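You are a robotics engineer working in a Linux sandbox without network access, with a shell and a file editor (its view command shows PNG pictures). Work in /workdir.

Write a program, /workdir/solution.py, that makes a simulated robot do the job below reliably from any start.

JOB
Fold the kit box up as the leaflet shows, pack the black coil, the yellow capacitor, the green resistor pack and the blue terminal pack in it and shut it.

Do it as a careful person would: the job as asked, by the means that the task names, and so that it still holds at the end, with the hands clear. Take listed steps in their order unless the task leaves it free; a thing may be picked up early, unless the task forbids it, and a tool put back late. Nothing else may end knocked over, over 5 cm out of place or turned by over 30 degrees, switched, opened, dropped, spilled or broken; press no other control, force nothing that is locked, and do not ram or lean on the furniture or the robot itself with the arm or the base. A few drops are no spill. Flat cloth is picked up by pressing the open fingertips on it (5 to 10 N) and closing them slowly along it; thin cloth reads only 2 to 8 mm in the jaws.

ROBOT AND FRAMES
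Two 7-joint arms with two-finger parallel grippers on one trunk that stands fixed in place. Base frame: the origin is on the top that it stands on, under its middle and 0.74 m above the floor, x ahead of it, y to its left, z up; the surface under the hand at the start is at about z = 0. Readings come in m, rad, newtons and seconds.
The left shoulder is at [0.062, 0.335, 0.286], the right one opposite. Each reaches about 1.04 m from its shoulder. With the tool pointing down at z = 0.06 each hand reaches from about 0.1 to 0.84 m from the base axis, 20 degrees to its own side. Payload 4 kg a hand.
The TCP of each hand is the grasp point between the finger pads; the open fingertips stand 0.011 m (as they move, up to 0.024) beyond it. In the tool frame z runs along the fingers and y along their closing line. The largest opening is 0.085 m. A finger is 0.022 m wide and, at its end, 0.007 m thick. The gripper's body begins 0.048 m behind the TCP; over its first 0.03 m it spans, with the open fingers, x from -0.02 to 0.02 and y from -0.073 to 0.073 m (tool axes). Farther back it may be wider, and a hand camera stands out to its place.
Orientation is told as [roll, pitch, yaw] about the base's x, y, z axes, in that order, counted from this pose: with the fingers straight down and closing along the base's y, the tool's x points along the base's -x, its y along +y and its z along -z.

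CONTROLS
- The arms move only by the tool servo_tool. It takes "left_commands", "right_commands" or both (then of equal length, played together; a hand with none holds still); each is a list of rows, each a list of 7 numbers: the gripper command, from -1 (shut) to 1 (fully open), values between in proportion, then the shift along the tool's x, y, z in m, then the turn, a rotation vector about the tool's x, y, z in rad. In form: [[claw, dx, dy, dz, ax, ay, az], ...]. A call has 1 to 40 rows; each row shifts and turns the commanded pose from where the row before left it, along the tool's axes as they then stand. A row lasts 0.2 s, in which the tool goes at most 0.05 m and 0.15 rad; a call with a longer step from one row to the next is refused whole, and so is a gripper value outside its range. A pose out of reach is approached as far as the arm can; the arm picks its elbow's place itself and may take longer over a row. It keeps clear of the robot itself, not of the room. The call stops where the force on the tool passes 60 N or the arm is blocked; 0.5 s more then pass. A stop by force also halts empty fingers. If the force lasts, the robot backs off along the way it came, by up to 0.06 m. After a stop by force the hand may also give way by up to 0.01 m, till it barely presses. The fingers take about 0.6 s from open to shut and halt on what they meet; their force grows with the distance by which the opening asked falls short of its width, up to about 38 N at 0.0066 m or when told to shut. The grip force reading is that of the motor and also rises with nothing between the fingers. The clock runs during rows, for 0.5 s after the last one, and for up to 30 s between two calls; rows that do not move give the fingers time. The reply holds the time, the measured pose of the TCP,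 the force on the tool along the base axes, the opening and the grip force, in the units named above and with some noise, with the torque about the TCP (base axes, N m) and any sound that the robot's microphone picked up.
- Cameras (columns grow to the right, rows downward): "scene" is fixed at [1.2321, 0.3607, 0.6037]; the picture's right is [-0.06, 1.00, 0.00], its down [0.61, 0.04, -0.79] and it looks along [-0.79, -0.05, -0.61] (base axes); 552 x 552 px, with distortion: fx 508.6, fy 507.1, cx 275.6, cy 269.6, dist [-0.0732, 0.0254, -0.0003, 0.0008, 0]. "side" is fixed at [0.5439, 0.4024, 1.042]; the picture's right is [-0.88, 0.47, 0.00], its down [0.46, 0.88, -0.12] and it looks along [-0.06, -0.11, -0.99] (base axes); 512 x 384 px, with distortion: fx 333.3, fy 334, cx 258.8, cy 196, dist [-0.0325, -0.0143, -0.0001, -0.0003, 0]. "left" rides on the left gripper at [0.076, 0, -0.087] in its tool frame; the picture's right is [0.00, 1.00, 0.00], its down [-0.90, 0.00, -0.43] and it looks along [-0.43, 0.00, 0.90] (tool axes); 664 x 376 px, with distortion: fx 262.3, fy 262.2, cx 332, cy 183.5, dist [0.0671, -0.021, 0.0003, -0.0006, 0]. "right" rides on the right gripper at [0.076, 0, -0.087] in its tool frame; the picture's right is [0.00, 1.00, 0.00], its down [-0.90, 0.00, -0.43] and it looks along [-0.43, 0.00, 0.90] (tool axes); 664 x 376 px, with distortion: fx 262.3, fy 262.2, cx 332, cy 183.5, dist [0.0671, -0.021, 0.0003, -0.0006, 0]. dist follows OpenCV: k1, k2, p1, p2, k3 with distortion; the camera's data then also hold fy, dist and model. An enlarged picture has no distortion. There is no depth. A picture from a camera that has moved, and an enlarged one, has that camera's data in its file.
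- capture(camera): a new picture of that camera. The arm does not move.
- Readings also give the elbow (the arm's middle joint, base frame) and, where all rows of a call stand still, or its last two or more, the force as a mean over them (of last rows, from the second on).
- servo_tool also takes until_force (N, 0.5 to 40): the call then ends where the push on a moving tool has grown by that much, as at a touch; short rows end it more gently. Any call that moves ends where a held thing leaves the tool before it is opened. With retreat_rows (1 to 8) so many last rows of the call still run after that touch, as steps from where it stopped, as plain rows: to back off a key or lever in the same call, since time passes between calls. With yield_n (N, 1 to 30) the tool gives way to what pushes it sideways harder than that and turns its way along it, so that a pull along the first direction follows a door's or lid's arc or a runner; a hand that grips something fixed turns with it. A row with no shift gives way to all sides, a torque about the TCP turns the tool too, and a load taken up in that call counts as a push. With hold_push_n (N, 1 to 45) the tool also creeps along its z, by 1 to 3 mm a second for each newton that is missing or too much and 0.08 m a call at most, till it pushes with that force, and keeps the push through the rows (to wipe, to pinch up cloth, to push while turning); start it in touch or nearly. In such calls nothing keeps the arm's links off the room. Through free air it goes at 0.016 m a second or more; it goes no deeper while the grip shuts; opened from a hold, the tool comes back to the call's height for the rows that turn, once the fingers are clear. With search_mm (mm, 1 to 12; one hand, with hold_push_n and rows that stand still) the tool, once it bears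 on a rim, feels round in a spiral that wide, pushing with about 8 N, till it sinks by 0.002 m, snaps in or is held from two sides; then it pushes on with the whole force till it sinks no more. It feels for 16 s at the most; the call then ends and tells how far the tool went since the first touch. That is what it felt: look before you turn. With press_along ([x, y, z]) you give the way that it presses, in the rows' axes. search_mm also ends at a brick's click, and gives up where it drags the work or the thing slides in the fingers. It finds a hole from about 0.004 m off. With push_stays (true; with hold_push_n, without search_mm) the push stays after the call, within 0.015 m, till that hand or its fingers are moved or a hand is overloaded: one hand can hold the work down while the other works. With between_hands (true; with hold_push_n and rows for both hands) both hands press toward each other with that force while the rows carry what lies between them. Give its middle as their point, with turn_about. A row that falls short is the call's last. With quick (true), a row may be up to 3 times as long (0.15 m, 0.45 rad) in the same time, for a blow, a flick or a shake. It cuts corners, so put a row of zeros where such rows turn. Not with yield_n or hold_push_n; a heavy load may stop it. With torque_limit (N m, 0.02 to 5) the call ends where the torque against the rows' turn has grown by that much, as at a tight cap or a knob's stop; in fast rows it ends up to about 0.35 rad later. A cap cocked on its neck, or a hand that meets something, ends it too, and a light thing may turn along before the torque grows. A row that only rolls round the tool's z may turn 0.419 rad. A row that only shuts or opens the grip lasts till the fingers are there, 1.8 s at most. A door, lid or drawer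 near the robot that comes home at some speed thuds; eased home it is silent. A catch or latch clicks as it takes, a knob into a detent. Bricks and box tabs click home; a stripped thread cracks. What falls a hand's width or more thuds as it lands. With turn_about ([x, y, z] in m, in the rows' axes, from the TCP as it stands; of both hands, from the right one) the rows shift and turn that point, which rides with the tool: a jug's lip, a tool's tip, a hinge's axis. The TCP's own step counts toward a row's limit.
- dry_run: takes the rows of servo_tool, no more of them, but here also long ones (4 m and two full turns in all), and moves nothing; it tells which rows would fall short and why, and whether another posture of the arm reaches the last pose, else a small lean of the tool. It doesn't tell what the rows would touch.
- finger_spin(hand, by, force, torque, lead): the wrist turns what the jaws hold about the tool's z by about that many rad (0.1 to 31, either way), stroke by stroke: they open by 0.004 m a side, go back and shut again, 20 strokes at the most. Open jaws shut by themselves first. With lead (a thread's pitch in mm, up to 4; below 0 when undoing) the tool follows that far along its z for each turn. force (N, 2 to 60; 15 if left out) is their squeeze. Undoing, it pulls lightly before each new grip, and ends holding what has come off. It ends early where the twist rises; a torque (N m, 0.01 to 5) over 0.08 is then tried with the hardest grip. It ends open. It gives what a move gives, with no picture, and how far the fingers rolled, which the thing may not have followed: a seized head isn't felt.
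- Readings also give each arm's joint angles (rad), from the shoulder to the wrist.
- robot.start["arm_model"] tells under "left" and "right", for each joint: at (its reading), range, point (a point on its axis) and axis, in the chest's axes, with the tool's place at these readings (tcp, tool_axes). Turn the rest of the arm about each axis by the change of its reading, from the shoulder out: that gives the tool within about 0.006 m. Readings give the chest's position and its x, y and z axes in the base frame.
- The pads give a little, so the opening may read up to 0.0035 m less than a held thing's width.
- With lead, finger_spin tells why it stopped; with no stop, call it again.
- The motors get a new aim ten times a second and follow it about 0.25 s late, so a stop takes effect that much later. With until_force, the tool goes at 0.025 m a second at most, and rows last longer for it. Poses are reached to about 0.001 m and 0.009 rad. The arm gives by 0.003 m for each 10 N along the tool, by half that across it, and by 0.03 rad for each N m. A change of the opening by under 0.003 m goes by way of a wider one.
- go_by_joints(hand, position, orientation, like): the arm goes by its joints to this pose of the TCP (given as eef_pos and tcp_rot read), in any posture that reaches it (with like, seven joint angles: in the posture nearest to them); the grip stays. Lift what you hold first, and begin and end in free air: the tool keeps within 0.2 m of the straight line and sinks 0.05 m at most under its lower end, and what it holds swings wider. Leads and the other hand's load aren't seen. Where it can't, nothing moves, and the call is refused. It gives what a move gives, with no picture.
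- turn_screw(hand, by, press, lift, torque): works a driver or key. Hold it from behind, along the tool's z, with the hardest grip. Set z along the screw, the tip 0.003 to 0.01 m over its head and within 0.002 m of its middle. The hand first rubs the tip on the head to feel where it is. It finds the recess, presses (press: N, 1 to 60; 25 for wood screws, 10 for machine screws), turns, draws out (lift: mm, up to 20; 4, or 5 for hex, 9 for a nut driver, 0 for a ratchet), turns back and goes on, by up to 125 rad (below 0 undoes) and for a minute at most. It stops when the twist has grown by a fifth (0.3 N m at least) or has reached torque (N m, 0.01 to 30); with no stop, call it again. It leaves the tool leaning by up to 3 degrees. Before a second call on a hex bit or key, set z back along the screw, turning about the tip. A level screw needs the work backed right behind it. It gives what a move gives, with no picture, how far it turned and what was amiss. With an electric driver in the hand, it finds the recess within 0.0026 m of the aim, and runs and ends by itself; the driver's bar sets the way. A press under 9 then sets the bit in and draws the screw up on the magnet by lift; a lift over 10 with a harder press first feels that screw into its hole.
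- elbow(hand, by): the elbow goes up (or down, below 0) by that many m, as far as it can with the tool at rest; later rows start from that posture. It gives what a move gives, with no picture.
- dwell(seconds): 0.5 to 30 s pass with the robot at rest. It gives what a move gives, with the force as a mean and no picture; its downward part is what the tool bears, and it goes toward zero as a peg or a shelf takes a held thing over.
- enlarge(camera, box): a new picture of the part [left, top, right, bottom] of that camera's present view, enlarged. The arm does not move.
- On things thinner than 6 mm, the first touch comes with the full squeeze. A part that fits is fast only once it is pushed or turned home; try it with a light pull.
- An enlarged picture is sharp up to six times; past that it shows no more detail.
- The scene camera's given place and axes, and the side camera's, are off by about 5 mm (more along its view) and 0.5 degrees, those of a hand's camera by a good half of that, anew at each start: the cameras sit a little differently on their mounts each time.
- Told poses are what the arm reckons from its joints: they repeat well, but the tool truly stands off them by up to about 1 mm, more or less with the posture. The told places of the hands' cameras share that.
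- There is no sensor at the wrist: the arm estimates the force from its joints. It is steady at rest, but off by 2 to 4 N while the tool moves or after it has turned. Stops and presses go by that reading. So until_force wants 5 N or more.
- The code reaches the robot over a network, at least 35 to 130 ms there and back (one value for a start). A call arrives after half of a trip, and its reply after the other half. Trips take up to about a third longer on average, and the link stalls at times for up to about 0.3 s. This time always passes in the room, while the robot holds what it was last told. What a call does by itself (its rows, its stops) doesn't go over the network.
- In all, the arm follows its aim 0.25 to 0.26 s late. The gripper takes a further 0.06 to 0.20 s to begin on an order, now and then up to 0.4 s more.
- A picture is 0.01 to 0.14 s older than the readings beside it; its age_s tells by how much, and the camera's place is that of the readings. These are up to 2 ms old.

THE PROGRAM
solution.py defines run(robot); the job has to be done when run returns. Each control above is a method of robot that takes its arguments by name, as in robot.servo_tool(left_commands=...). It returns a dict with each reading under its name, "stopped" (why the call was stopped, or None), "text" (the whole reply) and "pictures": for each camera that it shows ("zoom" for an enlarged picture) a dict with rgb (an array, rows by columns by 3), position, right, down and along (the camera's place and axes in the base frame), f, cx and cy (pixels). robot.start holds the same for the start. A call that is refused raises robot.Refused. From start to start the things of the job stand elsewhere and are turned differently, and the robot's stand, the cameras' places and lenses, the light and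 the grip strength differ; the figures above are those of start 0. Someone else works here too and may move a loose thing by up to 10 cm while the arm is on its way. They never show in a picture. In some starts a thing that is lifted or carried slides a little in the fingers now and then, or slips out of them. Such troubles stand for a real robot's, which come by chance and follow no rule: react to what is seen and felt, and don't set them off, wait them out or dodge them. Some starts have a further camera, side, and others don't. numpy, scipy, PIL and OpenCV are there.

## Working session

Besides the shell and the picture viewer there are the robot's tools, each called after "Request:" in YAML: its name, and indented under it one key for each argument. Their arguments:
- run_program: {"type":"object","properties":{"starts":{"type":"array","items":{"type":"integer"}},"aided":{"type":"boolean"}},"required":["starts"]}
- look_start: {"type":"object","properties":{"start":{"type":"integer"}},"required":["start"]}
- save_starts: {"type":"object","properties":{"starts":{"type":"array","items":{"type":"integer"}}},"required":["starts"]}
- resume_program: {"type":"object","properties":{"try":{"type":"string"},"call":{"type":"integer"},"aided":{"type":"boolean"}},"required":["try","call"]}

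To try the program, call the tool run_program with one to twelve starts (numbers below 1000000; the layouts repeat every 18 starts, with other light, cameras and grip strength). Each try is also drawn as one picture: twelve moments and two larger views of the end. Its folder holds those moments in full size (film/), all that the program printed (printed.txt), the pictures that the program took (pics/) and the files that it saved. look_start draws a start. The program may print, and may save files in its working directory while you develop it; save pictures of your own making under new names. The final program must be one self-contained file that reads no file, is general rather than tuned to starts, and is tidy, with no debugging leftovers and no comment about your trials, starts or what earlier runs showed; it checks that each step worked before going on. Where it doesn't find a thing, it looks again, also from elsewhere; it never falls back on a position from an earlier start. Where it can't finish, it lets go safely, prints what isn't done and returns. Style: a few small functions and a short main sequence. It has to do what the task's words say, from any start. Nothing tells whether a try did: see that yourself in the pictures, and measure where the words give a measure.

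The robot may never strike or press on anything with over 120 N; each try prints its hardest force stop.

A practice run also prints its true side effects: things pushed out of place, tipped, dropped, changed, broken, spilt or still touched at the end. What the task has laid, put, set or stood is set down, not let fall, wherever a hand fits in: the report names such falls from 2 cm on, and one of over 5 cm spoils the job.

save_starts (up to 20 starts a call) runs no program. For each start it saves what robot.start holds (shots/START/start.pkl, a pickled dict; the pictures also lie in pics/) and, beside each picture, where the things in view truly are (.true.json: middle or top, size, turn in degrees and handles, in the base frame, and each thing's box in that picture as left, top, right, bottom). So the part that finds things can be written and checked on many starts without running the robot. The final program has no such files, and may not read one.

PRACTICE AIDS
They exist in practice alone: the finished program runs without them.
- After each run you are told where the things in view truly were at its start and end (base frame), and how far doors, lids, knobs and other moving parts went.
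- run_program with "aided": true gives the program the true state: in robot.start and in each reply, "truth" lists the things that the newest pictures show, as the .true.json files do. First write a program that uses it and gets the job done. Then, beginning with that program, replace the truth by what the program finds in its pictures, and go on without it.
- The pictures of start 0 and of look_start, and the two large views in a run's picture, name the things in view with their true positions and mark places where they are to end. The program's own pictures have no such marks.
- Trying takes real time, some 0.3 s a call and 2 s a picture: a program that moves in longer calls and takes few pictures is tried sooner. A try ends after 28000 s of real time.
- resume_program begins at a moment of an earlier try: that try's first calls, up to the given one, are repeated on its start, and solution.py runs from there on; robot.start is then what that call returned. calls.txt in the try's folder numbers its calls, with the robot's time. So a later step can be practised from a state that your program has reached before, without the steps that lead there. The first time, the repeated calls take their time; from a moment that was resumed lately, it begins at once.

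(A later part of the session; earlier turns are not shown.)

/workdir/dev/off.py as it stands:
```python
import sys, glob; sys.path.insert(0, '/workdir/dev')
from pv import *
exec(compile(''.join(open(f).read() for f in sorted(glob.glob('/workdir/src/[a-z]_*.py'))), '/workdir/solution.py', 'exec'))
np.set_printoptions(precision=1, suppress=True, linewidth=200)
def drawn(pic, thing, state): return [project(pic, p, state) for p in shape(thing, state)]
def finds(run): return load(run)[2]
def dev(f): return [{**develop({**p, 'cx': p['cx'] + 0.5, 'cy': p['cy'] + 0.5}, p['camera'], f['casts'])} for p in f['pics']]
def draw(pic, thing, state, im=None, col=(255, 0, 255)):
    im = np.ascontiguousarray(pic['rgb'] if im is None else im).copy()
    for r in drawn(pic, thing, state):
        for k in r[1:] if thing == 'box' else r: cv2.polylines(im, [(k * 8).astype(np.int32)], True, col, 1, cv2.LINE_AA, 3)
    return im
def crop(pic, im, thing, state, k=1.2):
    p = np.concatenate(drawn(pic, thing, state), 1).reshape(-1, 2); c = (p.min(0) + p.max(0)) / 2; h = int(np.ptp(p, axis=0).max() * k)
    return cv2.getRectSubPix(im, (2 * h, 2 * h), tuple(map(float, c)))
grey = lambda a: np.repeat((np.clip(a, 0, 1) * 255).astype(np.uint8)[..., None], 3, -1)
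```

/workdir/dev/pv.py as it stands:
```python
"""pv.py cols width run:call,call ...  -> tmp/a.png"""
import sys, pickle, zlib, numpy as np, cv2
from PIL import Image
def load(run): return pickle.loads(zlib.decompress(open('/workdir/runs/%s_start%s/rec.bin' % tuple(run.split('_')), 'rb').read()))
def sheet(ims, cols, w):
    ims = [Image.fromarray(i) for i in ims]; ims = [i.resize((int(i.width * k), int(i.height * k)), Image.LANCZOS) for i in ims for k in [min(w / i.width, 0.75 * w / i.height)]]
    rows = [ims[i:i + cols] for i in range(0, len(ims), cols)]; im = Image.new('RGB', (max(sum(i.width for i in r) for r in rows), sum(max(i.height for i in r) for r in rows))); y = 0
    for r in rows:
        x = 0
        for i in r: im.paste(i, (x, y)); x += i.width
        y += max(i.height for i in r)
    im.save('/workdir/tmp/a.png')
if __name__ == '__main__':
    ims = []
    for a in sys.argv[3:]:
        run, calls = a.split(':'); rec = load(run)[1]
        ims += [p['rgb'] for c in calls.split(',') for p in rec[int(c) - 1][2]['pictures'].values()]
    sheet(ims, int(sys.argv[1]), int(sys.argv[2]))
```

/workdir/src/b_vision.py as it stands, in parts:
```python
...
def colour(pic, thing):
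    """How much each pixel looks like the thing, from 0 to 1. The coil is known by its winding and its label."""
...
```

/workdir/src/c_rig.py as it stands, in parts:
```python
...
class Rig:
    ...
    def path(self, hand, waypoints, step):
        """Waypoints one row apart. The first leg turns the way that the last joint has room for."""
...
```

Request:
run_program:
  starts: [4,6,7,8,11,12,15,16]
  aided: true

```text
start 4: the program ran to its end; ended at 489 s after 270 calls; force stops 0; side effects: none; picture: runs/038_start4/film.png
truly, at the start (base frame, m): kit box middle [0.482, 0.212, 0.002], turned 77.0 degrees; black coil middle [0.652, 0.359, 0.011], turned 101.0 degrees; kit box inside top [0.48, 0.212, 0.003], turned 77.0 degrees; yellow capacitor middle [0.724, 0.289, 0.011], turned -51.0 degrees; green resistor pack middle [0.765, 0.186, 0.009], turned 142.0 degrees; blue terminal pack middle [0.908, 0.165, 0.011], turned -5.0 degrees; leaflet middle [0.403, -0.131, 0.133], turned 167.0 degrees; kit box right side middle [0.507, 0.321, 0.002], turned to 0.0 degrees (shut 90.0, open 0.0); kit box right back ear middle [0.393, 0.347, 0.002], turned to 0.0 degrees (shut 90.0, open 0.0); kit box right front ear middle [0.621, 0.295, 0.002], turned to -0.0 degrees (shut 90.0, open 0.0); kit box back wall middle [0.368, 0.238, 0.002], turned to -0.0 degrees (shut 90.0, open 0.0); kit box left side middle [0.457, 0.102, 0.002], turned to 0.0 degrees (shut 90.0, open 0.0); kit box left back ear middle [0.343, 0.129, 0.002], turned to 0.0 degrees (shut 90.0, open 0.0); kit box right lid wing middle [0.278, 0.363, 0.002], turned to 0.0 degrees (shut 90.0, open 0.0); kit box front wall middle [0.596, 0.186, 0.002], turned to -0.0 degrees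 (shut 90.0, open 0.0); kit box wall top middle [0.624, 0.179, 0.002], turned to -0.0 degrees (shut 90.0, open 0.0)
truly, at the end (base frame, m): kit box middle [0.465, 0.194, 0.002], turned 85.0 degrees; black coil middle [0.43, 0.236, 0.014], turned 56.0 degrees; kit box inside top [0.463, 0.194, 0.003], turned 85.0 degrees; yellow capacitor middle [0.505, 0.148, 0.014], turned -50.0 degrees; green resistor pack middle [0.429, 0.164, 0.012], turned -140.0 degrees; blue terminal pack middle [0.504, 0.225, 0.014], turned 40.0 degrees; kit box right lid wing middle [0.469, 0.276, 0.033], turned to 87.8 degrees (shut 90.0, open 0.0); kit box left lid wing middle [0.455, 0.111, 0.033], turned to 87.8 degrees (shut 90.0, open 0.0); kit box right side middle [0.472, 0.28, 0.027], turned to 89.2 degrees (shut 90.0, open 0.0); kit box left side middle [0.458, 0.107, 0.027], turned to 89.2 degrees (shut 90.0, open 0.0); kit box lid middle [0.458, 0.194, 0.053], turned to 91.9 degrees (shut 90.0, open 0.0); kit box right back ear middle [0.382, 0.259, 0.027], turned to 89.7 degrees (shut 90.0, open 0.0); kit box left back ear middle [0.372, 0.143, 0.027], turned to 89.7 degrees (shut 90.0, open 0.0); kit box right front ear middle [0.558, 0.243, 0.027], turned to 89.6 degrees (shut 90.0, open 0.0); kit box left front ear middle [0.548, 0.129, 0.027], turned to 89.6 degrees (shut 90.0, open 0.0); kit box wall top middle [0.553, 0.186, 0.053], turned to 80.6 degrees (shut 90.0, open 0.0)
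truly, parts that move: kit box right side turns from 90 (shut) to 0 (open) degrees: 0 at the start, 0 to 89.2 on the way, 89.2 at the end; kit box right back ear turns from 90 (shut) to 0 (open) degrees: 0 at the start, -10.9 to 90.1 on the way, 89.7 at the end; kit box right front ear turns from 90 (shut) to 0 (open) degrees: -0 at the start, -10.9 to 113.5 on the way, 89.6 at the end; kit box back wall turns from 90 (shut) to 0 (open) degrees: -0 at the start, -5.9 to 90.5 on the way, 88 at the end; kit box left side turns from 90 (shut) to 0 (open) degrees: 0 at the start, -0.1 to 90.1 on the way, 89.2 at the end; kit box left back ear turns from 90 (shut) to 0 (open) degrees: 0 at the start, -10.1 to 90 on the way, 89.7 at the end; kit box right lid wing turns from 90 (shut) to 0 (open) degrees: 0 at the start, -0.1 to 112.5 on the way, 87.8 at the end; kit box front wall turns from 90 (shut) to 0 (open) degrees: -0 at the start, -0 to 91.1 on the way, 89.5 at the end

start 6: the program ran to its end; ended at 514 s after 285 calls; force stops 1, the hardest at 62 N; side effects: none; picture: runs/038_start6/film.png
truly, at the start (base frame, m): kit box middle [0.419, 0.249, 0.002], turned 81.0 degrees; black coil middle [0.651, 0.328, 0.011], turned -100.0 degrees; kit box inside top [0.417, 0.249, 0.003], turned 81.0 degrees; yellow capacitor middle [0.767, 0.242, 0.011], turned -162.0 degrees; green resistor pack middle [0.672, 0.182, 0.009], turned -23.0 degrees; blue terminal pack middle [0.783, -0.011, 0.011], turned -166.0 degrees; leaflet middle [0.359, -0.157, 0.133], turned 174.0 degrees; kit box right side middle [0.436, 0.36, 0.002], turned to -0.0 degrees (shut 90.0, open 0.0); kit box right back ear middle [0.321, 0.378, 0.002], turned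 to 0.0 degrees (shut 90.0, open 0.0); kit box back wall middle [0.303, 0.267, 0.002], turned to -0.0 degrees (shut 90.0, open 0.0); kit box right front ear middle [0.552, 0.342, 0.002], turned to -0.0 degrees (shut 90.0, open 0.0); kit box left side middle [0.401, 0.138, 0.002], turned to 0.0 degrees (shut 90.0, open 0.0); kit box right lid wing middle [0.205, 0.386, 0.002], turned to 0.0 degrees (shut 90.0, open 0.0); kit box front wall middle [0.535, 0.231, 0.002], turned to -0.0 degrees (shut 90.0, open 0.0); kit box left back ear middle [0.286, 0.157, 0.002], turned to 0.0 degrees (shut 90.0, open 0.0); kit box lid middle [0.192, 0.285, 0.002], turned to 0.0 degrees (shut 90.0, open 0.0)
truly, at the end (base frame, m): kit box middle [0.458, 0.173, 0.002], turned 87.0 degrees; black coil middle [0.422, 0.214, 0.014], turned -153.0 degrees; kit box inside top [0.456, 0.173, 0.003], turned 87.0 degrees; yellow capacitor middle [0.499, 0.129, 0.014], turned 132.0 degrees; green resistor pack middle [0.423, 0.142, 0.012], turned 42.0 degrees; blue terminal pack middle [0.496, 0.205, 0.014], turned -138.0 degrees; kit box right lid wing middle [0.459, 0.256, 0.032], turned to 87.8 degrees (shut 90.0, open 0.0); kit box left lid wing middle [0.45, 0.09, 0.032], turned to 87.8 degrees (shut 90.0, open 0.0); kit box right side middle [0.462, 0.26, 0.027], turned to 89.3 degrees (shut 90.0, open 0.0); kit box left side middle [0.454, 0.086, 0.027], turned to 89.3 degrees (shut 90.0, open 0.0); kit box lid middle [0.451, 0.173, 0.052], turned to 92.2 degrees (shut 90.0, open 0.0); kit box left back ear middle [0.367, 0.119, 0.027], turned to 89.9 degrees (shut 90.0, open 0.0); kit box right front ear middle [0.549, 0.226, 0.027], turned to 89.6 degrees (shut 90.0, open 0.0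); kit box left front ear middle [0.543, 0.111, 0.027], turned to 89.6 degrees (shut 90.0, open 0.0); kit box wall top middle [0.546, 0.168, 0.053], turned to 83.4 degrees (shut 90.0, open 0.0); kit box lid flap middle [0.538, 0.169, 0.031], turned to 87.6 degrees (shut 90.0, open 0.0)
truly, parts that move: kit box right side turns from 90 (shut) to 0 (open) degrees: -0 at the start, -0.1 to 89.8 on the way, 89.3 at the end; kit box right back ear turns from 90 (shut) to 0 (open) degrees: 0 at the start, -11.3 to 90.1 on the way, 89.9 at the end; kit box back wall turns from 90 (shut) to 0 (open) degrees: -0 at the start, -6.3 to 90.5 on the way, 88 at the end; kit box right front ear turns from 90 (shut) to 0 (open) degrees: -0 at the start, -11.3 to 114 on the way, 89.6 at the end; kit box left side turns from 90 (shut) to 0 (open) degrees: 0 at the start, -0.1 to 90.1 on the way, 89.3 at the end; kit box right lid wing turns from 90 (shut) to 0 (open) degrees: 0 at the start, 0 to 117 on the way, 87.8 at the end; kit box front wall turns from 90 (shut) to 0 (open) degrees: -0 at the start, -0 to 91.1 on the way, 89.5 at the end; kit box left back ear turns from 90 (shut) to 0 (open) degrees: 0 at the start, -11 to 90 on the way, 89.9 at the end
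slide was broken off: stopped in row 9 (left hand): the force on the tool passed its limit at 62 N (the readings are from after the stop); the commanded pose is now the measured one

start 7: the program ran to its end; ended at 422 s after 237 calls; force stops 0; side effects: none; picture: runs/038_start7/film.png
truly, at the start (base frame, m): kit box middle [0.452, 0.237, 0.002], turned 89.0 degrees; black coil middle [0.83, 0.121, 0.011], turned 162.0 degrees; kit box inside top [0.45, 0.237, 0.003], turned 89.0 degrees; yellow capacitor middle [0.731, 0.347, 0.011], turned -172.0 degrees; green resistor pack middle [0.74, 0.248, 0.009], turned 57.0 degrees; blue terminal pack middle [0.712, 0.123, 0.011], turned -46.0 degrees; leaflet middle [0.478, -0.181, 0.133], turned -177.0 degrees; kit box right side middle [0.453, 0.349, 0.002], turned to 0.0 degrees (shut 90.0, open 0.0); kit box right front ear middle [0.57, 0.348, 0.002], turned to -0.0 degrees (shut 90.0, open 0.0); kit box left side middle [0.45, 0.125, 0.002], turned to 0.0 degrees (shut 90.0, open 0.0); kit box right back ear middle [0.336, 0.351, 0.002], turned to 0.0 degrees (shut 90.0, open 0.0); kit box front wall middle [0.569, 0.236, 0.002], turned to -0.0 degrees (shut 90.0, open 0.0); kit box left front ear middle [0.568, 0.124, 0.002], turned to -0.0 degrees (shut 90.0, open 0.0); kit box wall top middle [0.598, 0.235, 0.002], turned to -0.0 degrees (shut 90.0, open 0.0); kit box left back ear middle [0.333, 0.127, 0.002], turned to 0.0 degrees (shut 90.0, open 0.0); kit box inner wall middle [0.626, 0.235, 0.002], turned to 0.0 degrees (shut 90.0, open 0.0)
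truly, at the end (base frame, m): kit box middle [0.442, 0.165, 0.002], turned 83.0 degrees; black coil middle [0.407, 0.209, 0.014], turned 134.0 degrees; kit box inside top [0.44, 0.165, 0.003], turned 83.0 degrees; yellow capacitor middle [0.478, 0.12, 0.014], turned 128.0 degrees; green resistor pack middle [0.404, 0.133, 0.012], turned 38.0 degrees; blue terminal pack middle [0.48, 0.191, 0.014], turned 38.0 degrees; kit box left lid wing middle [0.43, 0.083, 0.036], turned to 87.7 degrees (shut 90.0, open 0.0); kit box right lid wing middle [0.449, 0.247, 0.036], turned to 87.7 degrees (shut 90.0, open 0.0); kit box left side middle [0.432, 0.078, 0.027], turned to 89.1 degrees (shut 90.0, open 0.0); kit box right side middle [0.452, 0.251, 0.027], turned to 89.1 degrees (shut 90.0, open 0.0); kit box lid middle [0.436, 0.165, 0.055], turned to 89.3 degrees (shut 90.0, open 0.0); kit box left back ear middle [0.347, 0.117, 0.027], turned to 89.5 degrees (shut 90.0, open 0.0); kit box left front ear middle [0.523, 0.097, 0.028], turned to 89.6 degrees (shut 90.0, open 0.0); kit box right front ear middle [0.536, 0.212, 0.028], turned to 89.6 degrees (shut 90.0, open 0.0); kit box wall top middle [0.53, 0.155, 0.053], turned to 82.9 degrees (shut 90.0, open 0.0); kit box right back ear middle [0.361, 0.233, 0.027], turned to 89.5 degrees (shut 90.0, open 0.0)
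truly, parts that move: kit box right side turns from 90 (shut) to 0 (open) degrees: 0 at the start, 0 to 89.6 on the way, 89.1 at the end; kit box right front ear turns from 90 (shut) to 0 (open) degrees: -0 at the start, -11.2 to 114.9 on the way, 89.6 at the end; kit box left side turns from 90 (shut) to 0 (open) degrees: 0 at the start, 0 to 90.5 on the way, 89.1 at the end; kit box right back ear turns from 90 (shut) to 0 (open) degrees: 0 at the start, -11.1 to 90.1 on the way, 89.5 at the end; kit box front wall turns from 90 (shut) to 0 (open) degrees: -0 at the start, -0 to 91 on the way, 89.5 at the end; kit box left front ear turns from 90 (shut) to 0 (open) degrees: -0 at the start, -10.9 to 104.1 on the way, 89.6 at the end; kit box wall top turns from 90 (shut) to 0 (open) degrees: -0 at the start, -0 to 93.5 on the way, 82.9 at the end; kit box left back ear turns from 90 (shut) to 0 (open) degrees: 0 at the start, -11 to 90 on the way, 89.5 at the end

start 8: the program ran to its end; ended at 410 s after 224 calls; force stops 0; side effects: none; picture: runs/038_start8/film.png
truly, at the start (base frame, m): kit box middle [0.416, 0.11, 0.002], turned 95.0 degrees; black coil middle [0.761, 0.21, 0.011], turned -153.0 degrees; kit box inside top [0.414, 0.11, 0.003], turned 95.0 degrees; yellow capacitor middle [0.644, 0.302, 0.011], turned 7.0 degrees; green resistor pack middle [0.899, 0.128, 0.009], turned 92.0 degrees; blue terminal pack middle [0.77, 0.08, 0.011], turned 93.0 degrees; leaflet middle [0.444, -0.209, 0.133], turned 170.0 degrees; kit box left side middle [0.425, -0.002, 0.002], turned to 0.0 degrees (shut 90.0, open 0.0); kit box left front ear middle [0.542, 0.008, 0.002], turned to -0.0 degrees (shut 90.0, open 0.0);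 kit box right side middle [0.406, 0.222, 0.002], turned to 0.0 degrees (shut 90.0, open 0.0); kit box right front ear middle [0.524, 0.231, 0.002], turned to -0.0 degrees (shut 90.0, open 0.0); kit box left back ear middle [0.309, -0.012, 0.002], turned to 0.0 degrees (shut 90.0, open 0.0); kit box front wall middle [0.533, 0.12, 0.002], turned to -0.0 degrees (shut 90.0, open 0.0); kit box wall top middle [0.561, 0.122, 0.002], turned to -0.0 degrees (shut 90.0, open 0.0); kit box right back ear middle [0.29, 0.212, 0.002], turned to 0.0 degrees (shut 90.0, open 0.0); kit box back wall middle [0.299, 0.1, 0.002], turned to -0.0 degrees (shut 90.0, open 0.0)
truly, at the end (base frame, m): kit box middle [0.439, 0.169, 0.002], turned 90.0 degrees; black coil middle [0.399, 0.208, 0.014], turned 165.0 degrees; kit box inside top [0.437, 0.169, 0.003], turned 90.0 degrees; yellow capacitor middle [0.479, 0.128, 0.014], turned -45.0 degrees; green resistor pack middle [0.405, 0.134, 0.012], turned 44.0 degrees; blue terminal pack middle [0.474, 0.203, 0.014], turned 136.0 degrees; kit box left lid wing middle [0.436, 0.086, 0.033], turned to 87.8 degrees (shut 90.0, open 0.0); kit box right lid wing middle [0.435, 0.252, 0.033], turned to 87.8 degrees (shut 90.0, open 0.0); kit box left side middle [0.439, 0.082, 0.027], turned to 89.2 degrees (shut 90.0, open 0.0); kit box right side middle [0.439, 0.256, 0.027], turned to 89.2 degrees (shut 90.0, open 0.0); kit box lid middle [0.432, 0.169, 0.053], turned to 92.1 degrees (shut 90.0, open 0.0); kit box left back ear middle [0.351, 0.11, 0.027], turned to 89.8 degrees (shut 90.0, open 0.0); kit box right back ear middle [0.351, 0.227, 0.027], turned to 89.8 degrees (shut 90.0, open 0.0); kit box left front ear middle [0.528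, 0.112, 0.027], turned to 89.6 degrees (shut 90.0, open 0.0); kit box right front ear middle [0.527, 0.227, 0.027], turned to 89.6 degrees (shut 90.0, open 0.0); kit box wall top middle [0.527, 0.169, 0.053], turned to 83.2 degrees (shut 90.0, open 0.0)
truly, parts that move: kit box left side turns from 90 (shut) to 0 (open) degrees: 0 at the start, -0.1 to 90.1 on the way, 89.2 at the end; kit box left front ear turns from 90 (shut) to 0 (open) degrees: -0 at the start, -11.1 to 109.2 on the way, 89.6 at the end; kit box right side turns from 90 (shut) to 0 (open) degrees: 0 at the start, -0.1 to 90 on the way, 89.2 at the end; kit box right front ear turns from 90 (shut) to 0 (open) degrees: -0 at the start, -11.1 to 114.1 on the way, 89.6 at the end; kit box left back ear turns from 90 (shut) to 0 (open) degrees: 0 at the start, -11 to 90 on the way, 89.8 at the end; kit box front wall turns from 90 (shut) to 0 (open) degrees: -0 at the start, -0 to 91.2 on the way, 89.5 at the end; kit box wall top turns from 90 (shut) to 0 (open) degrees: -0 at the start, -0 to 96.3 on the way, 83.2 at the end; kit box right back ear turns from 90 (shut) to 0 (open) degrees: 0 at the start, -11.1 to 90 on the way, 89.8 at the end

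start 11: the program ran to its end; ended at 76 s after 33 calls; force stops 0; side effects: none; picture: runs/038_start11/film.png
truly, at the start (base frame, m): kit box middle [0.401, 0.199, 0.002], turned 111.0 degrees; black coil middle [0.717, 0.117, 0.011], turned 64.0 degrees; kit box inside top [0.399, 0.199, 0.003], turned 111.0 degrees; yellow capacitor middle [0.731, 0.205, 0.011], turned 20.0 degrees; green resistor pack middle [0.837, 0.072, 0.009], turned 6.0 degrees; blue terminal pack middle [0.708, 0.296, 0.011], turned -154.0 degrees; leaflet middle [0.481, -0.17, 0.133], turned -167.0 degrees; kit box left back ear middle [0.331, 0.053, 0.002], turned to 0.0 degrees (shut 90.0, open 0.0); kit box right front ear middle [0.471, 0.346, 0.002], turned to -0.0 degrees (shut 90.0, open 0.0); kit box left side middle [0.44, 0.094, 0.002], turned to 0.0 degrees (shut 90.0, open 0.0); kit box right side middle [0.361, 0.304, 0.002], turned to 0.0 degrees (shut 90.0, open 0.0); kit box left lid wing middle [0.219, 0.022, 0.002], turned to 0.0 degrees (shut 90.0, open 0.0); kit box back wall middle [0.291, 0.158, 0.002], turned to -0.0 degrees (shut 90.0, open 0.0); kit box front wall middle [0.511, 0.241, 0.002], turned to -0.0 degrees (shut 90.0, open 0.0); kit box wall top middle [0.538, 0.251, 0.002], turned to -0.0 degrees (shut 90.0, open 0.0); kit box inner wall middle [0.564, 0.261, 0.002], turned to 0.0 degrees (shut 90.0, open 0.0)
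truly, at the end (base frame, m): kit box middle [0.401, 0.199, 0.002], turned 111.0 degrees; black coil middle [0.717, 0.117, 0.011], turned 64.0 degrees; kit box inside top [0.399, 0.199, 0.003], turned 111.0 degrees; yellow capacitor middle [0.731, 0.205, 0.011], turned 20.0 degrees; green resistor pack middle [0.837, 0.072, 0.009], turned 6.0 degrees; blue terminal pack middle [0.708, 0.296, 0.011], turned -154.0 degrees; leaflet middle [0.481, -0.17, 0.133], turned -167.0 degrees; kit box right side middle [0.361, 0.304, 0.002], turned to 0.0 degrees (shut 90.0, open 0.0); kit box left back ear middle [0.331, 0.053, 0.002], turned to 0.0 degrees (shut 90.0, open 0.0); kit box right front ear middle [0.471, 0.346, 0.002], turned to -0.0 degrees (shut 90.0, open 0.0); kit box right back ear middle [0.252, 0.263, 0.002], turned to 0.0 degrees (shut 90.0, open 0.0); kit box left side middle [0.44, 0.094, 0.002], turned to 0.0 degrees (shut 90.0, open 0.0); kit box left lid wing middle [0.219, 0.022, 0.002], turned to 0.0 degrees (shut 90.0, open 0.0); kit box front wall middle [0.511, 0.241, 0.002], turned to -0.0 degrees (shut 90.0, open 0.0); kit box back wall middle [0.291, 0.158, 0.002], turned to -0.0 degrees (shut 90.0, open 0.0); kit box wall top middle [0.538, 0.251, 0.002], turned to -0.0 degrees (shut 90.0, open 0.0)
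truly, parts that move: kit box left back ear turns from 90 (shut) to 0 (open) degrees: 0 at the start, 0 to 0 on the way, 0 at the end; kit box right front ear turns from 90 (shut) to 0 (open) degrees: -0 at the start, -0 to -0 on the way, -0 at the end; kit box left side turns from 90 (shut) to 0 (open) degrees: 0 at the start, 0 to 0 on the way, 0 at the end; kit box right side turns from 90 (shut) to 0 (open) degrees: 0 at the start, 0 to 0 on the way, 0 at the end; kit box left lid wing turns from 90 (shut) to 0 (open) degrees: 0 at the start, 0 to 0 on the way, 0 at the end; kit box back wall turns from 90 (shut) to 0 (open) degrees: -0 at the start, -0 to -0 on the way, -0 at the end; kit box front wall turns from 90 (shut) to 0 (open) degrees: -0 at the start, -0 to -0 on the way, -0 at the end; kit box wall top turns from 90 (shut) to 0 (open) degrees: -0 at the start, -0 to -0 on the way, -0 at the end
Stopped: not found: yellow capacitor. Not done: raise the left side, raise the right side, turn the left ears in, turn the right ears in, lock the front wall, crease the lid, pack the parts, shut the box.

start 12: the program ran to its end; ended at 438 s after 235 calls; force stops 0; side effects: none; picture: runs/038_start12/film.png
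truly, at the start (base frame, m): kit box middle [0.454, 0.191, 0.002], turned 99.0 degrees; black coil middle [0.88, 0.17, 0.011], turned -13.0 degrees; kit box inside top [0.452, 0.19, 0.003], turned 99.0 degrees; yellow capacitor middle [0.726, 0.343, 0.011], turned -178.0 degrees; green resistor pack middle [0.817, 0.308, 0.009], turned -8.0 degrees; blue terminal pack middle [0.723, 0.031, 0.011], turned 65.0 degrees; leaflet middle [0.438, -0.114, 0.133], turned 176.0 degrees; kit box left back ear middle [0.355, 0.062, 0.002], turned to 0.0 degrees (shut 90.0, open 0.0); kit box left side middle [0.471, 0.08, 0.002], turned to 0.0 degrees (shut 90.0, open 0.0); kit box left lid wing middle [0.239, 0.055, 0.002], turned to 0.0 degrees (shut 90.0, open 0.0); kit box back wall middle [0.338, 0.173, 0.002], turned to -0.0 degrees (shut 90.0, open 0.0); kit box lid middle [0.227, 0.157, 0.002], turned to 0.0 degrees (shut 90.0, open 0.0); kit box left front ear middle [0.587, 0.097, 0.002], turned to -0.0 degrees (shut 90.0, open 0.0); kit box right side middle [0.437, 0.302, 0.002], turned to 0.0 degrees (shut 90.0, open 0.0); kit box right front ear middle [0.554, 0.319, 0.002], turned to -0.0 degrees (shut 90.0, open 0.0); kit box right back ear middle [0.322, 0.284, 0.002], turned to 0.0 degrees (shut 90.0, open 0.0)
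truly, at the end (base frame, m): kit box middle [0.471, 0.213, 0.002], turned 89.0 degrees; black coil middle [0.428, 0.25, 0.014], turned -45.0 degrees; kit box inside top [0.469, 0.213, 0.003], turned 89.0 degrees; yellow capacitor middle [0.505, 0.173, 0.014], turned -135.0 degrees; green resistor pack middle [0.435, 0.179, 0.012], turned 44.0 degrees; blue terminal pack middle [0.504, 0.246, 0.014], turned 133.0 degrees; kit box left lid wing middle [0.466, 0.13, 0.033], turned to 87.8 degrees (shut 90.0, open 0.0); kit box right lid wing middle [0.468, 0.296, 0.033], turned to 87.8 degrees (shut 90.0, open 0.0); kit box left side middle [0.47, 0.126, 0.027], turned to 89.2 degrees (shut 90.0, open 0.0); kit box right side middle [0.472, 0.3, 0.027], turned to 89.2 degrees (shut 90.0, open 0.0); kit box lid middle [0.464, 0.213, 0.053], turned to 91.7 degrees (shut 90.0, open 0.0); kit box left back ear middle [0.382, 0.155, 0.027], turned to 89.8 degrees (shut 90.0, open 0.0); kit box right back ear middle [0.383, 0.272, 0.027], turned to 89.8 degrees (shut 90.0, open 0.0); kit box right front ear middle [0.56, 0.269, 0.027], turned to 89.6 degrees (shut 90.0, open 0.0); kit box left front ear middle [0.558, 0.154, 0.027], turned to 89.6 degrees (shut 90.0, open 0.0); kit box wall top middle [0.559, 0.212, 0.053], turned to 79.7 degrees (shut 90.0, open 0.0)
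truly, parts that move: kit box left back ear turns from 90 (shut) to 0 (open) degrees: 0 at the start, -9.8 to 89.8 on the way, 89.8 at the end; kit box left side turns from 90 (shut) to 0 (open) degrees: 0 at the start, 0 to 90.5 on the way, 89.2 at the end; kit box left lid wing turns from 90 (shut) to 0 (open) degrees: 0 at the start, 0 to 106.3 on the way, 87.8 at the end; kit box back wall turns from 90 (shut) to 0 (open) degrees: -0 at the start, -6.9 to 88.2 on the way, 87.9 at the end; kit box lid turns from 90 (shut) to 0 (open) degrees: 0 at the start, -0.1 to 91.7 on the way, 91.7 at the end; kit box left front ear turns from 90 (shut) to 0 (open) degrees: -0 at the start, -9.8 to 109.4 on the way, 89.6 at the end; kit box right side turns from 90 (shut) to 0 (open) degrees: 0 at the start, -0.1 to 89.5 on the way, 89.2 at the end; kit box right front ear turns from 90 (shut) to 0 (open) degrees: -0 at the start, -11.2 to 115.9 on the way, 89.6 at the end

start 15: the program ran to its end; ended at 442 s after 246 calls; force stops 0; side effects: none; picture: runs/038_start15/film.png
truly, at the start (base frame, m): kit box middle [0.463, 0.136, 0.002], turned 111.0 degrees; black coil middle [0.857, 0.16, 0.011], turned -135.0 degrees; kit box inside top [0.461, 0.136, 0.003], turned 111.0 degrees; yellow capacitor middle [0.732, 0.119, 0.011], turned 72.0 degrees; green resistor pack middle [0.829, 0.3, 0.009], turned 130.0 degrees; blue terminal pack middle [0.773, 0.207, 0.011], turned -76.0 degrees; leaflet middle [0.487, -0.188, 0.133], turned -176.0 degrees; kit box left back ear middle [0.393, -0.01, 0.002], turned to 0.0 degrees (shut 90.0, open 0.0); kit box left side middle [0.503, 0.031, 0.002], turned to 0.0 degrees (shut 90.0, open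 0.0); kit box left lid wing middle [0.281, -0.041, 0.002], turned to 0.0 degrees (shut 90.0, open 0.0); kit box back wall middle [0.353, 0.095, 0.002], turned to -0.0 degrees (shut 90.0, open 0.0); kit box left front ear middle [0.613, 0.073, 0.002], turned to -0.0 degrees (shut 90.0, open 0.0); kit box right side middle [0.423, 0.241, 0.002], turned to 0.0 degrees (shut 90.0, open 0.0); kit box right front ear middle [0.533, 0.283, 0.002], turned to -0.0 degrees (shut 90.0, open 0.0); kit box lid middle [0.249, 0.055, 0.002], turned to 0.0 degrees (shut 90.0, open 0.0); kit box front wall middle [0.573, 0.178, 0.002], turned to -0.0 degrees (shut 90.0, open 0.0)
truly, at the end (base frame, m): kit box middle [0.456, 0.171, 0.002], turned 87.0 degrees; black coil middle [0.419, 0.214, 0.014], turned -163.0 degrees; kit box inside top [0.455, 0.171, 0.003], turned 87.0 degrees; yellow capacitor middle [0.494, 0.133, 0.014], turned -48.0 degrees; green resistor pack middle [0.422, 0.142, 0.012], turned -138.0 degrees; blue terminal pack middle [0.495, 0.208, 0.014], turned 42.0 degrees; kit box left lid wing middle [0.449, 0.089, 0.032], turned to 87.8 degrees (shut 90.0, open 0.0); kit box right lid wing middle [0.457, 0.254, 0.032], turned to 87.8 degrees (shut 90.0, open 0.0); kit box left side middle [0.452, 0.084, 0.027], turned to 89.3 degrees (shut 90.0, open 0.0); kit box right side middle [0.461, 0.258, 0.027], turned to 89.3 degrees (shut 90.0, open 0.0); kit box lid middle [0.45, 0.171, 0.052], turned to 92.3 degrees (shut 90.0, open 0.0); kit box left back ear middle [0.365, 0.117, 0.027], turned to 89.5 degrees (shut 90.0, open 0.0); kit box right back ear middle [0.371, 0.234, 0.027], turned to 89.5 degrees (shut 90.0, open 0.0); kit box right front ear middle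 [0.548, 0.224, 0.027], turned to 89.6 degrees (shut 90.0, open 0.0); kit box left front ear middle [0.542, 0.109, 0.027], turned to 89.6 degrees (shut 90.0, open 0.0); kit box wall top middle [0.545, 0.167, 0.053], turned to 79.5 degrees (shut 90.0, open 0.0)
truly, parts that move: kit box left back ear turns from 90 (shut) to 0 (open) degrees: 0 at the start, -10.7 to 90 on the way, 89.5 at the end; kit box left side turns from 90 (shut) to 0 (open) degrees: 0 at the start, 0 to 90.5 on the way, 89.3 at the end; kit box left lid wing turns from 90 (shut) to 0 (open) degrees: 0 at the start, 0 to 105.1 on the way, 87.8 at the end; kit box back wall turns from 90 (shut) to 0 (open) degrees: -0 at the start, -6.1 to 90.5 on the way, 87.9 at the end; kit box left front ear turns from 90 (shut) to 0 (open) degrees: -0 at the start, -10.7 to 107.7 on the way, 89.6 at the end; kit box right side turns from 90 (shut) to 0 (open) degrees: 0 at the start, 0 to 89.8 on the way, 89.3 at the end; kit box right front ear turns from 90 (shut) to 0 (open) degrees: -0 at the start, -11.4 to 115.3 on the way, 89.6 at the end; kit box lid turns from 90 (shut) to 0 (open) degrees: 0 at the start, -0.1 to 92.3 on the way, 92.3 at the end

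start 16: the program ran to its end; ended at 74 s after 33 calls; force stops 0; side effects: none; picture: runs/038_start16/film.png
truly, at the start (base frame, m): kit box middle [0.447, 0.194, 0.002], turned 76.0 degrees; black coil middle [0.731, 0.055, 0.011], turned 102.0 degrees; kit box inside top [0.446, 0.195, 0.003], turned 76.0 degrees; yellow capacitor middle [0.883, 0.121, 0.011], turned -98.0 degrees; green resistor pack middle [0.825, 0.307, 0.009], turned -178.0 degrees; blue terminal pack middle [0.794, 0.195, 0.011], turned 120.0 degrees; leaflet middle [0.445, -0.163, 0.133], turned 176.0 degrees; kit box right side middle [0.475, 0.303, 0.002], turned to 0.0 degrees (shut 90.0, open 0.0); kit box right front ear middle [0.588, 0.274, 0.002], turned to -0.0 degrees (shut 90.0, open 0.0); kit box left side middle [0.42, 0.085, 0.002], turned to 0.0 degrees (shut 90.0, open 0.0); kit box right back ear middle [0.361, 0.331, 0.002], turned to 0.0 degrees (shut 90.0, open 0.0); kit box left back ear middle [0.307, 0.114, 0.002], turned to 0.0 degrees (shut 90.0, open 0.0); kit box left front ear middle [0.534, 0.057, 0.002], turned to -0.0 degrees (shut 90.0, open 0.0); kit box front wall middle [0.561, 0.166, 0.002], turned to -0.0 degrees (shut 90.0, open 0.0); kit box wall top middle [0.589, 0.159, 0.002], turned to -0.0 degrees (shut 90.0, open 0.0); kit box inner wall middle [0.617, 0.152, 0.002], turned to 0.0 degrees (shut 90.0, open 0.0)
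truly, at the end (base frame, m): kit box middle [0.447, 0.194, 0.002], turned 76.0 degrees; black coil middle [0.731, 0.055, 0.011], turned 102.0 degrees; kit box inside top [0.446, 0.195, 0.003], turned 76.0 degrees; yellow capacitor middle [0.883, 0.121, 0.011], turned -98.0 degrees; green resistor pack middle [0.825, 0.307, 0.009], turned -178.0 degrees; blue terminal pack middle [0.794, 0.195, 0.011], turned 120.0 degrees; leaflet middle [0.445, -0.163, 0.133], turned 176.0 degrees; kit box right back ear middle [0.361, 0.331, 0.002], turned to 0.0 degrees (shut 90.0, open 0.0); kit box back wall middle [0.333, 0.223, 0.002], turned to -0.0 degrees (shut 90.0, open 0.0); kit box right side middle [0.475, 0.303, 0.002], turned to 0.0 degrees (shut 90.0, open 0.0); kit box left side middle [0.42, 0.085, 0.002], turned to 0.0 degrees (shut 90.0, open 0.0); kit box right lid wing middle [0.246, 0.35, 0.002], turned to 0.0 degrees (shut 90.0, open 0.0); kit box left back ear middle [0.307, 0.114, 0.002], turned to 0.0 degrees (shut 90.0, open 0.0); kit box lid middle [0.225, 0.25, 0.002], turned to 0.0 degrees (shut 90.0, open 0.0); kit box left front ear middle [0.534, 0.057, 0.002], turned to -0.0 degrees (shut 90.0, open 0.0); kit box right front ear middle [0.588, 0.274, 0.002], turned to -0.0 degrees (shut 90.0, open 0.0)
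truly, parts that move: kit box right side turns from 90 (shut) to 0 (open) degrees: 0 at the start, 0 to 0 on the way, 0 at the end; kit box right front ear turns from 90 (shut) to 0 (open) degrees: -0 at the start, -0 to -0 on the way, -0 at the end; kit box left side turns from 90 (shut) to 0 (open) degrees: 0 at the start, 0 to 0 on the way, 0 at the end; kit box right back ear turns from 90 (shut) to 0 (open) degrees: 0 at the start, 0 to 0 on the way, 0 at the end; kit box left back ear turns from 90 (shut) to 0 (open) degrees: 0 at the start, 0 to 0 on the way, 0 at the end; kit box left front ear turns from 90 (shut) to 0 (open) degrees: -0 at the start, -0 to -0 on the way, -0 at the end; kit box front wall turns from 90 (shut) to 0 (open) degrees: -0 at the start, -0 to -0 on the way, -0 at the end; kit box wall top turns from 90 (shut) to 0 (open) degrees: -0 at the start, -0 to -0 on the way, -0 at the end
Stopped: not found: yellow capacitor. Not done: raise the left side, raise the right side, turn the left ears in, turn the right ears in, lock the front wall, crease the lid, pack the parts, shut the box.
```

```bash
cd /workdir/runs; for s in 11 16; do grep see 038_start$s/log.txt | tail -5; done; echo; grep -h "see yello" 038_start{4,6,7,8,12,15}/log.txt | cut -c1-60 | tr '\n' '|'; echo; grep -n -B6 -A8 "STOP stopped" 038_start6/log.txt | grep -v "see [bgy][lre]" | cut -c1-200 | head -40; grep -E "tuck_flap" 038_start7/log.txt | cut -c1-200; tail -3 038_start7/log.txt
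```

```text
[32]    see box [86 85 92 90 97 89 91 96 81 97 86 83 92 89 97 97] err -1.1 -1.2 -0.0  
[32]    see black [0 0 0 79 64 0 0 76 81 67 0 0 0 75 69] err -1.8 -1.5 -0.0 
[32]    see yello [0 0 0 0 0 0 0 0 0 0 0 0 0 0 0; 0 0 36 47 40 0 0 37 0 40 0 0 38 31 40] err -313.5 -207.5 -20.0 LOST
[32]    see green [0 0 31 52 85 0 0 69 79 85 0 0 31 51 85] err -3.5 -1.2 -0.0 
[32]    see blue [0 0 64 49 82 57 0 67 0 82 0 0 66 44 82] err -2.9 -1.6 -1.1 
[32]    see box [83 90 93 84 97 94 93 94 68 96 84 88 95 86 97 95] err 1.4 -0.5 -0.1  
[32]    see black [0 0 0 85 76 0 0 77 86 76 0 0 0 86 76] err -0.3 -1.9 -0.0 
[32]    see yello [0 0 0 0 0 0 0 0 0 0 0 0 0 0 0; 0 0 33 17 40 0 0 30 34 40 0 0 32 19 40] err -465.5 -123.5 -82.0 LOST
[32]    see green [0 0 72 64 83 0 0 55 0 83 0 0 75 64 83] err -1.7 -2.0 -0.6 
[32]    see blue [0 0 59 32 79 0 0 50 38 79 0 0 57 32 79] err -1.7 -1.2 -0.7 

[12]    see yello [0 0 0 0 0; 0 0 45 36 73] err -1.1 0.3 -0.|[17]    see yello [65] err -2.7 0.3 5.0 |[30]    see yello [59] err -3.0 0.6 8.5 |[43]    see yello [59] err -2.8 0.8 7.5 |[52]    see yello [63] err -2.9 0.2 8.6 |[61]    see yello [61] err -2.9 0.5 8.5 |[74]    see yello [59] err -3.3 0.4 9.0 |[87]    see yello [59] err -2.9 0.5 8.9 |[99]    see yello [56] err -3.0 0.6 8.7 |[111]    see yello [59] err -3.0 0.4 8.6 |[131]    see yello [65] err -3.2 -0.2 8.3 |[173]    see yello [59 80] err -2.8 2.1 -0.5 |[185]    see yello [45 45 27; 45 47 27] err -3.5 3.0 0.4 LOS|[195]    see yello [49 78 50 40 36] err -0.4 0.8 0.9 |[17]    see yello [0 0 0 0 0; 0 0 52 31 74] err 0.6 -0.4 -1.|[22]    see yello [72] err -2.4 -0.9 -0.7 |[35]    see yello [73] err -2.5 -1.0 -0.6 |[48]    see yello [71] err -2.5 -0.9 -0.7 |[66]    see yello [71] err -2.5 -1.0 -0.6 |[75]    see yello [70] err -2.4 -1.2 -0.8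 |[84]    see yello [71] err -2.5 -1.0 -0.7 |[97]    see yello [72] err -2.4 -1.1 -0.8 |[110]    see yello [72] err -2.5 -1.1 -0.5 |[122]    see yello [71] err -2.5 -1.0 -0.5 |[134]    see yello [72] err -2.4 -1.0 -0.6 |[156]    see yello [74] err -2.4 -1.0 -0.8 |[198]    see yello [37 77] err -0.9 -1.9 -0.0 |[210]    see yello [54 43 27; 54 40 27] err -0.2 -0.5 -0.4 |[12]    see yello [0 0 0 0 0; 0 0 55 11 68] err -2.7 -2.2 -1|[17]    see yello [71] err -2.5 -2.5 0.2 |[30]    see yello [71] err -2.5 -2.5 0.2 |[40]    see yello [69] err -2.5 -2.5 0.1 |[49]    see yello [71] err -2.5 -2.5 0.3 |[62]    see yello [71] err -2.5 -2.4 -0.1 |[75]    see yello [71] err -2.5 -2.5 0.3 |[87]    see yello [68] err -2.5 -2.6 0.2 |[99]    see yello [68] err -2.5 -2.5 0.2 |[119]    see yello [71] err -2.6 -2.5 0.2 |[176]    see yello [77 79] err -1.0 -3.1 0.3 |[188]    see yello [65 45 34] err -2.3 -1.9 -0.1 |[12]    see yello [0 0 0 0 0; 71 0 55 0 67] err -1.1 -0.0 -0|[17]    see yello [67] err -2.3 0.2 0.4 |[26]    see yello [69] err -2.5 0.2 0.8 |[39]    see yello [71] err -2.5 0.1 0.4 |[52]    see yello [69] err -2.5 0.1 0.8 |[64]    see yello [69] err -2.4 0.2 1.0 |[76]    see yello [69] err -2.4 0.1 0.7 |[96]    see yello [69] err -2.4 0.2 0.7 |[138]    see yello [71 77] err -3.0 -1.2 1.3 |[150]    see yello [54 63 27] err -3.2 -2.2 1.0 |[12]    see yello [0 0 0 0 0; 0 0 58 18 66] err -7.8 -0.6 -1|[17]    see yello [65] err -7.8 -1.1 -2.3 |[26]    see yello [65] err -7.7 -1.1 -1.3 |[35]    see yello [65] err -7.7 -0.9 -1.2 |[48]    see yello [63] err -7.6 -1.1 -0.3 |[61]    see yello [65] err -7.9 -1.0 -1.6 |[73]    see yello [68] err -7.5 -1.1 -0.6 |[85]    see yello [68] err -7.6 -1.1 -0.7 |[107]    see yello [65] err -7.7 -1.0 -0.9 |[164]    see yello [38 79] err -0.6 -0.7 -0.1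 |[176]    see yello [45 68 40] err -5.5 -3.1 0.9 |[12]    see yello [0 0 0 0 0; 0 0 25 40 73] err -1.5 1.1 -0.|[17]    see yello [65] err -2.2 -0.4 -2.9 |[26]    see yello [65] err -2.2 -0.5 -3.0 |[39]    see yello [63] err -2.4 -0.7 -2.6 |[52]    see yello [65] err -1.8 -0.6 -3.1 |[64]    see yello [60] err -2.0 -0.5 -3.1 |[76]    see yello [65] err -2.1 -0.4 -3.1 |[102]    see yello [67] err -2.0 -0.4 -2.9 |[159]    see yello [63 77] err -0.6 1.2 0.3 |[171]    see yello [63 70 20] err -0.9 -1.7 0.7 |
50-[49] 88s slide:14 L0 F2,-0,-2 R0 F-2,-3,-1 | 
51-[50] 90s slide:15 L0 F-1,-1,0 R0 F1,2,0 | 
52:[51] 92s slide:17 L3 F0,3,1 R0 F1,2,1 STOP stopped in row 9 (left hand): the force on the tool passed its limit at 62 N (the readings | 
53-[52] 95s rise:3 L18 F-0,2,1 R15 F1,2,1 | 
54-[53] 97s rise:3 L33 F-1,2,-1 R30 F1,2,2 | 
55-[54] 99s look_round:5 L33 F-1,0,-1 R30 F1,2,1 | 
56-[55] 102s look_round:5 L33 F-0,-0,1 R30 F1,2,-1 | 
57-[58] 106s look_round:7 L85 F1,-1,0 R85 F2,2,1 | 
58-[61]    see box [89 91 90 80 90] err 4.0 1.0 -0.4  
59-[62] 109s hover:4 L85 F1,-1,1 R85 F2,4,-2 | 
60-[65]    see box [94 77 81] err 4.0 0.7 -0.5  
[227] 402s tuck_flap:10 L45 F1,-0,-2 R81 F-1,1,0 | box(441,164,2 y-7 t0) back=90
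[228] 407s tuck_flap:11 L45 F-1,0,2 R81 F-1,1,0 | 
[229] 409s tuck_flap:12 L46 F4,-2,2 R81 F-6,0,2 | flap=115 back=87 lid=72
[230] 411s tuck_flap:13 L46 F3,-0,4 R81 F-5,1,2 | lid=80
[231] 414s tuck_flap:14 L76 F-0,-1,-1 R80 F-2,1,-0 | flap=94
[232] 415s tuck_flap:15 L76 F1,-2,5 R80 F-1,1,-1 | flap=90 lid=89
[233] 417s tuck_flap:16 L76 F0,-1,2 R80 F-1,2,-1 | 
[233] 417s tuck_flap:16 L76 F0,-1,2 R80 F-1,2,-1 | 
[234] 422s hover:4 L85 F1,-2,1 R85 F-1,1,0 | 
[237]    see box [86 92 95] err -0.1 -1.0 -0.0 ls 92/89 lfe 86/90 lbe 84/90 rfe 85/90 rbe 86/90 
```

```bash
cd /workdir/runs; for s in 4 6 8 12 15; do grep -E "tuck_wings:1[45]|tuck_flap:1[2-6]" 038_start$s/log.txt | cut -d' ' -f3- | cut -c1-120; echo; done; grep -E "tuck_wings:1[45]" 038_start7/log.txt | cut -d' ' -f3-; cd ..; cat > tmp/c5.py <<'E'
import sys; sys.path.insert(0,'/workdir/dev')
from off import *
ims=[]
for run in ('038_11','038_16'):
    f=[f for f in finds(run) if f['thing']=='yellow capacitor'][0]
    for p in dev(f)[3:5]:
        a=cv2.resize(p['rgb'],(400,300)); b=cv2.resize(grey(colour(p,'yellow capacitor')),(400,300)); ims.append(np.hstack([a,b]))
cv2.imwrite('tmp/a.png',np.vstack([np.hstack(ims[i:i+2]) for i in range(0,4,2)])[...,::-1])
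E
python3 tmp/c5.py
```

```text
tuck_wings:14 L46 F2,9,-1 R46 F0,-8,2 | rw=106 lw=112
tuck_wings:14 L46 F2,6,-1 R46 F1,-6,4 | lid=70
tuck_wings:15 L45 F2,1,-0 R45 F2,-0,1 HELD | rw=87 lw=87
tuck_wings:15 L45 F2,1,-0 R45 F2,1,0 | 
tuck_flap:12 L46 F6,-0,1 R81 F-4,-1,-3 | flap=120 back=86 lid=74
tuck_flap:13 L46 F4,-1,1 R81 F-3,-1,-3 | lid=83
tuck_flap:14 L75 F0,-1,-2 R80 F-1,-1,-3 | flap=93
tuck_flap:15 L75 F1,-0,3 R80 F-1,-1,-3 | flap=88 lid=92
tuck_flap:16 L75 F-0,-0,-2 R80 F1,1,-2 right hand out of reach,:row 3 (row 3: the arm would meet the other arm; short by

tuck_wings:14 L47 F1,10,2 R46 F2,-7,1 | rw=105 lw=115
tuck_wings:14 L47 F0,4,0 R47 F1,-6,1 | box(455,175,2 y-3 t0) lid=69
tuck_wings:15 L45 F-0,-1,0 R45 F-0,0,1 HELD | rw=87 lw=87
tuck_wings:15 L45 F-1,-3,1 R45 F0,-0,2 | 
tuck_flap:12 L46 F5,0,0 R82 F-0,-0,-1 | flap=116 back=86 lid=75
tuck_flap:13 L47 F4,-0,3 R82 F-0,0,-1 | lid=83
tuck_flap:14 L76 F0,1,-2 R81 F1,-0,-2 | box(458,173,2 y-3 t0) flap=92
tuck_flap:15 L76 F0,-0,4 R81 F2,-1,-2 | flap=88 lid=92
tuck_flap:16 L76 F-1,1,0 R81 F3,-0,-0 | 

tuck_wings:14 L46 F2,6,-1 R46 F-1,-7,-0 | rw=106 lw=110
tuck_wings:14 L46 F1,4,-1 R46 F-2,-5,1 | rw=111 lid=70
tuck_wings:15 L45 F1,-1,0 R45 F-1,-0,-2 | rw=87 lw=87
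tuck_flap:12 L46 F6,-2,-1 R80 F-5,0,1 | flap=119 back=86 lid=75
tuck_flap:13 L46 F4,-1,-0 R80 F-4,1,1 | lid=83
tuck_flap:14 L75 F1,-3,-3 R80 F0,2,0 | flap=92
tuck_flap:15 L75 F1,-1,2 R80 F0,2,1 | flap=88 lid=92
tuck_flap:16 L75 F0,-0,-2 R80 F-1,2,-1 | 

tuck_wings:14 L46 F-0,9,-2 R46 F-1,-7,-2 | rw=103 lw=113
tuck_wings:14 L46 F3,7,-2 R46 F1,-4,-0 | rw=106 lid=72
tuck_wings:15 L45 F1,2,-1 R44 F1,3,-1 | rw=87 lw=87
tuck_flap:12 L46 F5,0,1 R81 F-4,-1,0 | flap=119
tuck_flap:13 L46 F2,-2,1 R81 F-4,1,1 | lid=83
tuck_flap:14 L75 F-0,-1,-1 R80 F-1,2,0 | box(471,213,2 y-1 t0) flap=94
tuck_flap:15 L76 F-1,-1,2 R80 F-1,2,1 | flap=88 lid=92
tuck_flap:16 L75 F0,-0,-2 R80 F0,1,-0 right hand out of reach,:row 3 (row 3: the arm would meet the other arm; short by 

tuck_wings:14 L46 F1,7,0 R46 F-1,-5,1 | rw=103 lw=112
tuck_wings:14 L46 F3,4,1 R47 F-1,-3,2 | lid=70
tuck_wings:15 L45 F1,-3,-1 R46 F0,2,0 HELD | rw=87 lw=87
tuck_wings:15 L45 F1,-2,-0 R45 F-0,1,0 | 
tuck_flap:12 L46 F6,-2,1 R81 F-5,0,-2 | flap=119 back=86 lid=75
tuck_flap:13 L46 F4,-0,3 R81 F-4,-0,-1 | lid=83
tuck_flap:14 L75 F1,0,-2 R80 F-1,1,-1 | box(456,171,2 y-3 t0) flap=93
tuck_flap:15 L76 F0,-2,3 R80 F-1,1,-1 | flap=88 lid=92
tuck_flap:16 L75 F0,-0,-2 R80 F2,1,-2 | 

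tuck_wings:14 L46 F3,11,-1 R46 F-2,-8,2 | rw=102 lw=114
tuck_wings:14 L46 F2,6,0 R46 F-2,-5,5 | rw=105 lw=118 lid=69
tuck_wings:15 L45 F0,0,-1 R45 F-0,-2,2 | box(438,164,2 y-7 t0) rw=87 lw=87
```

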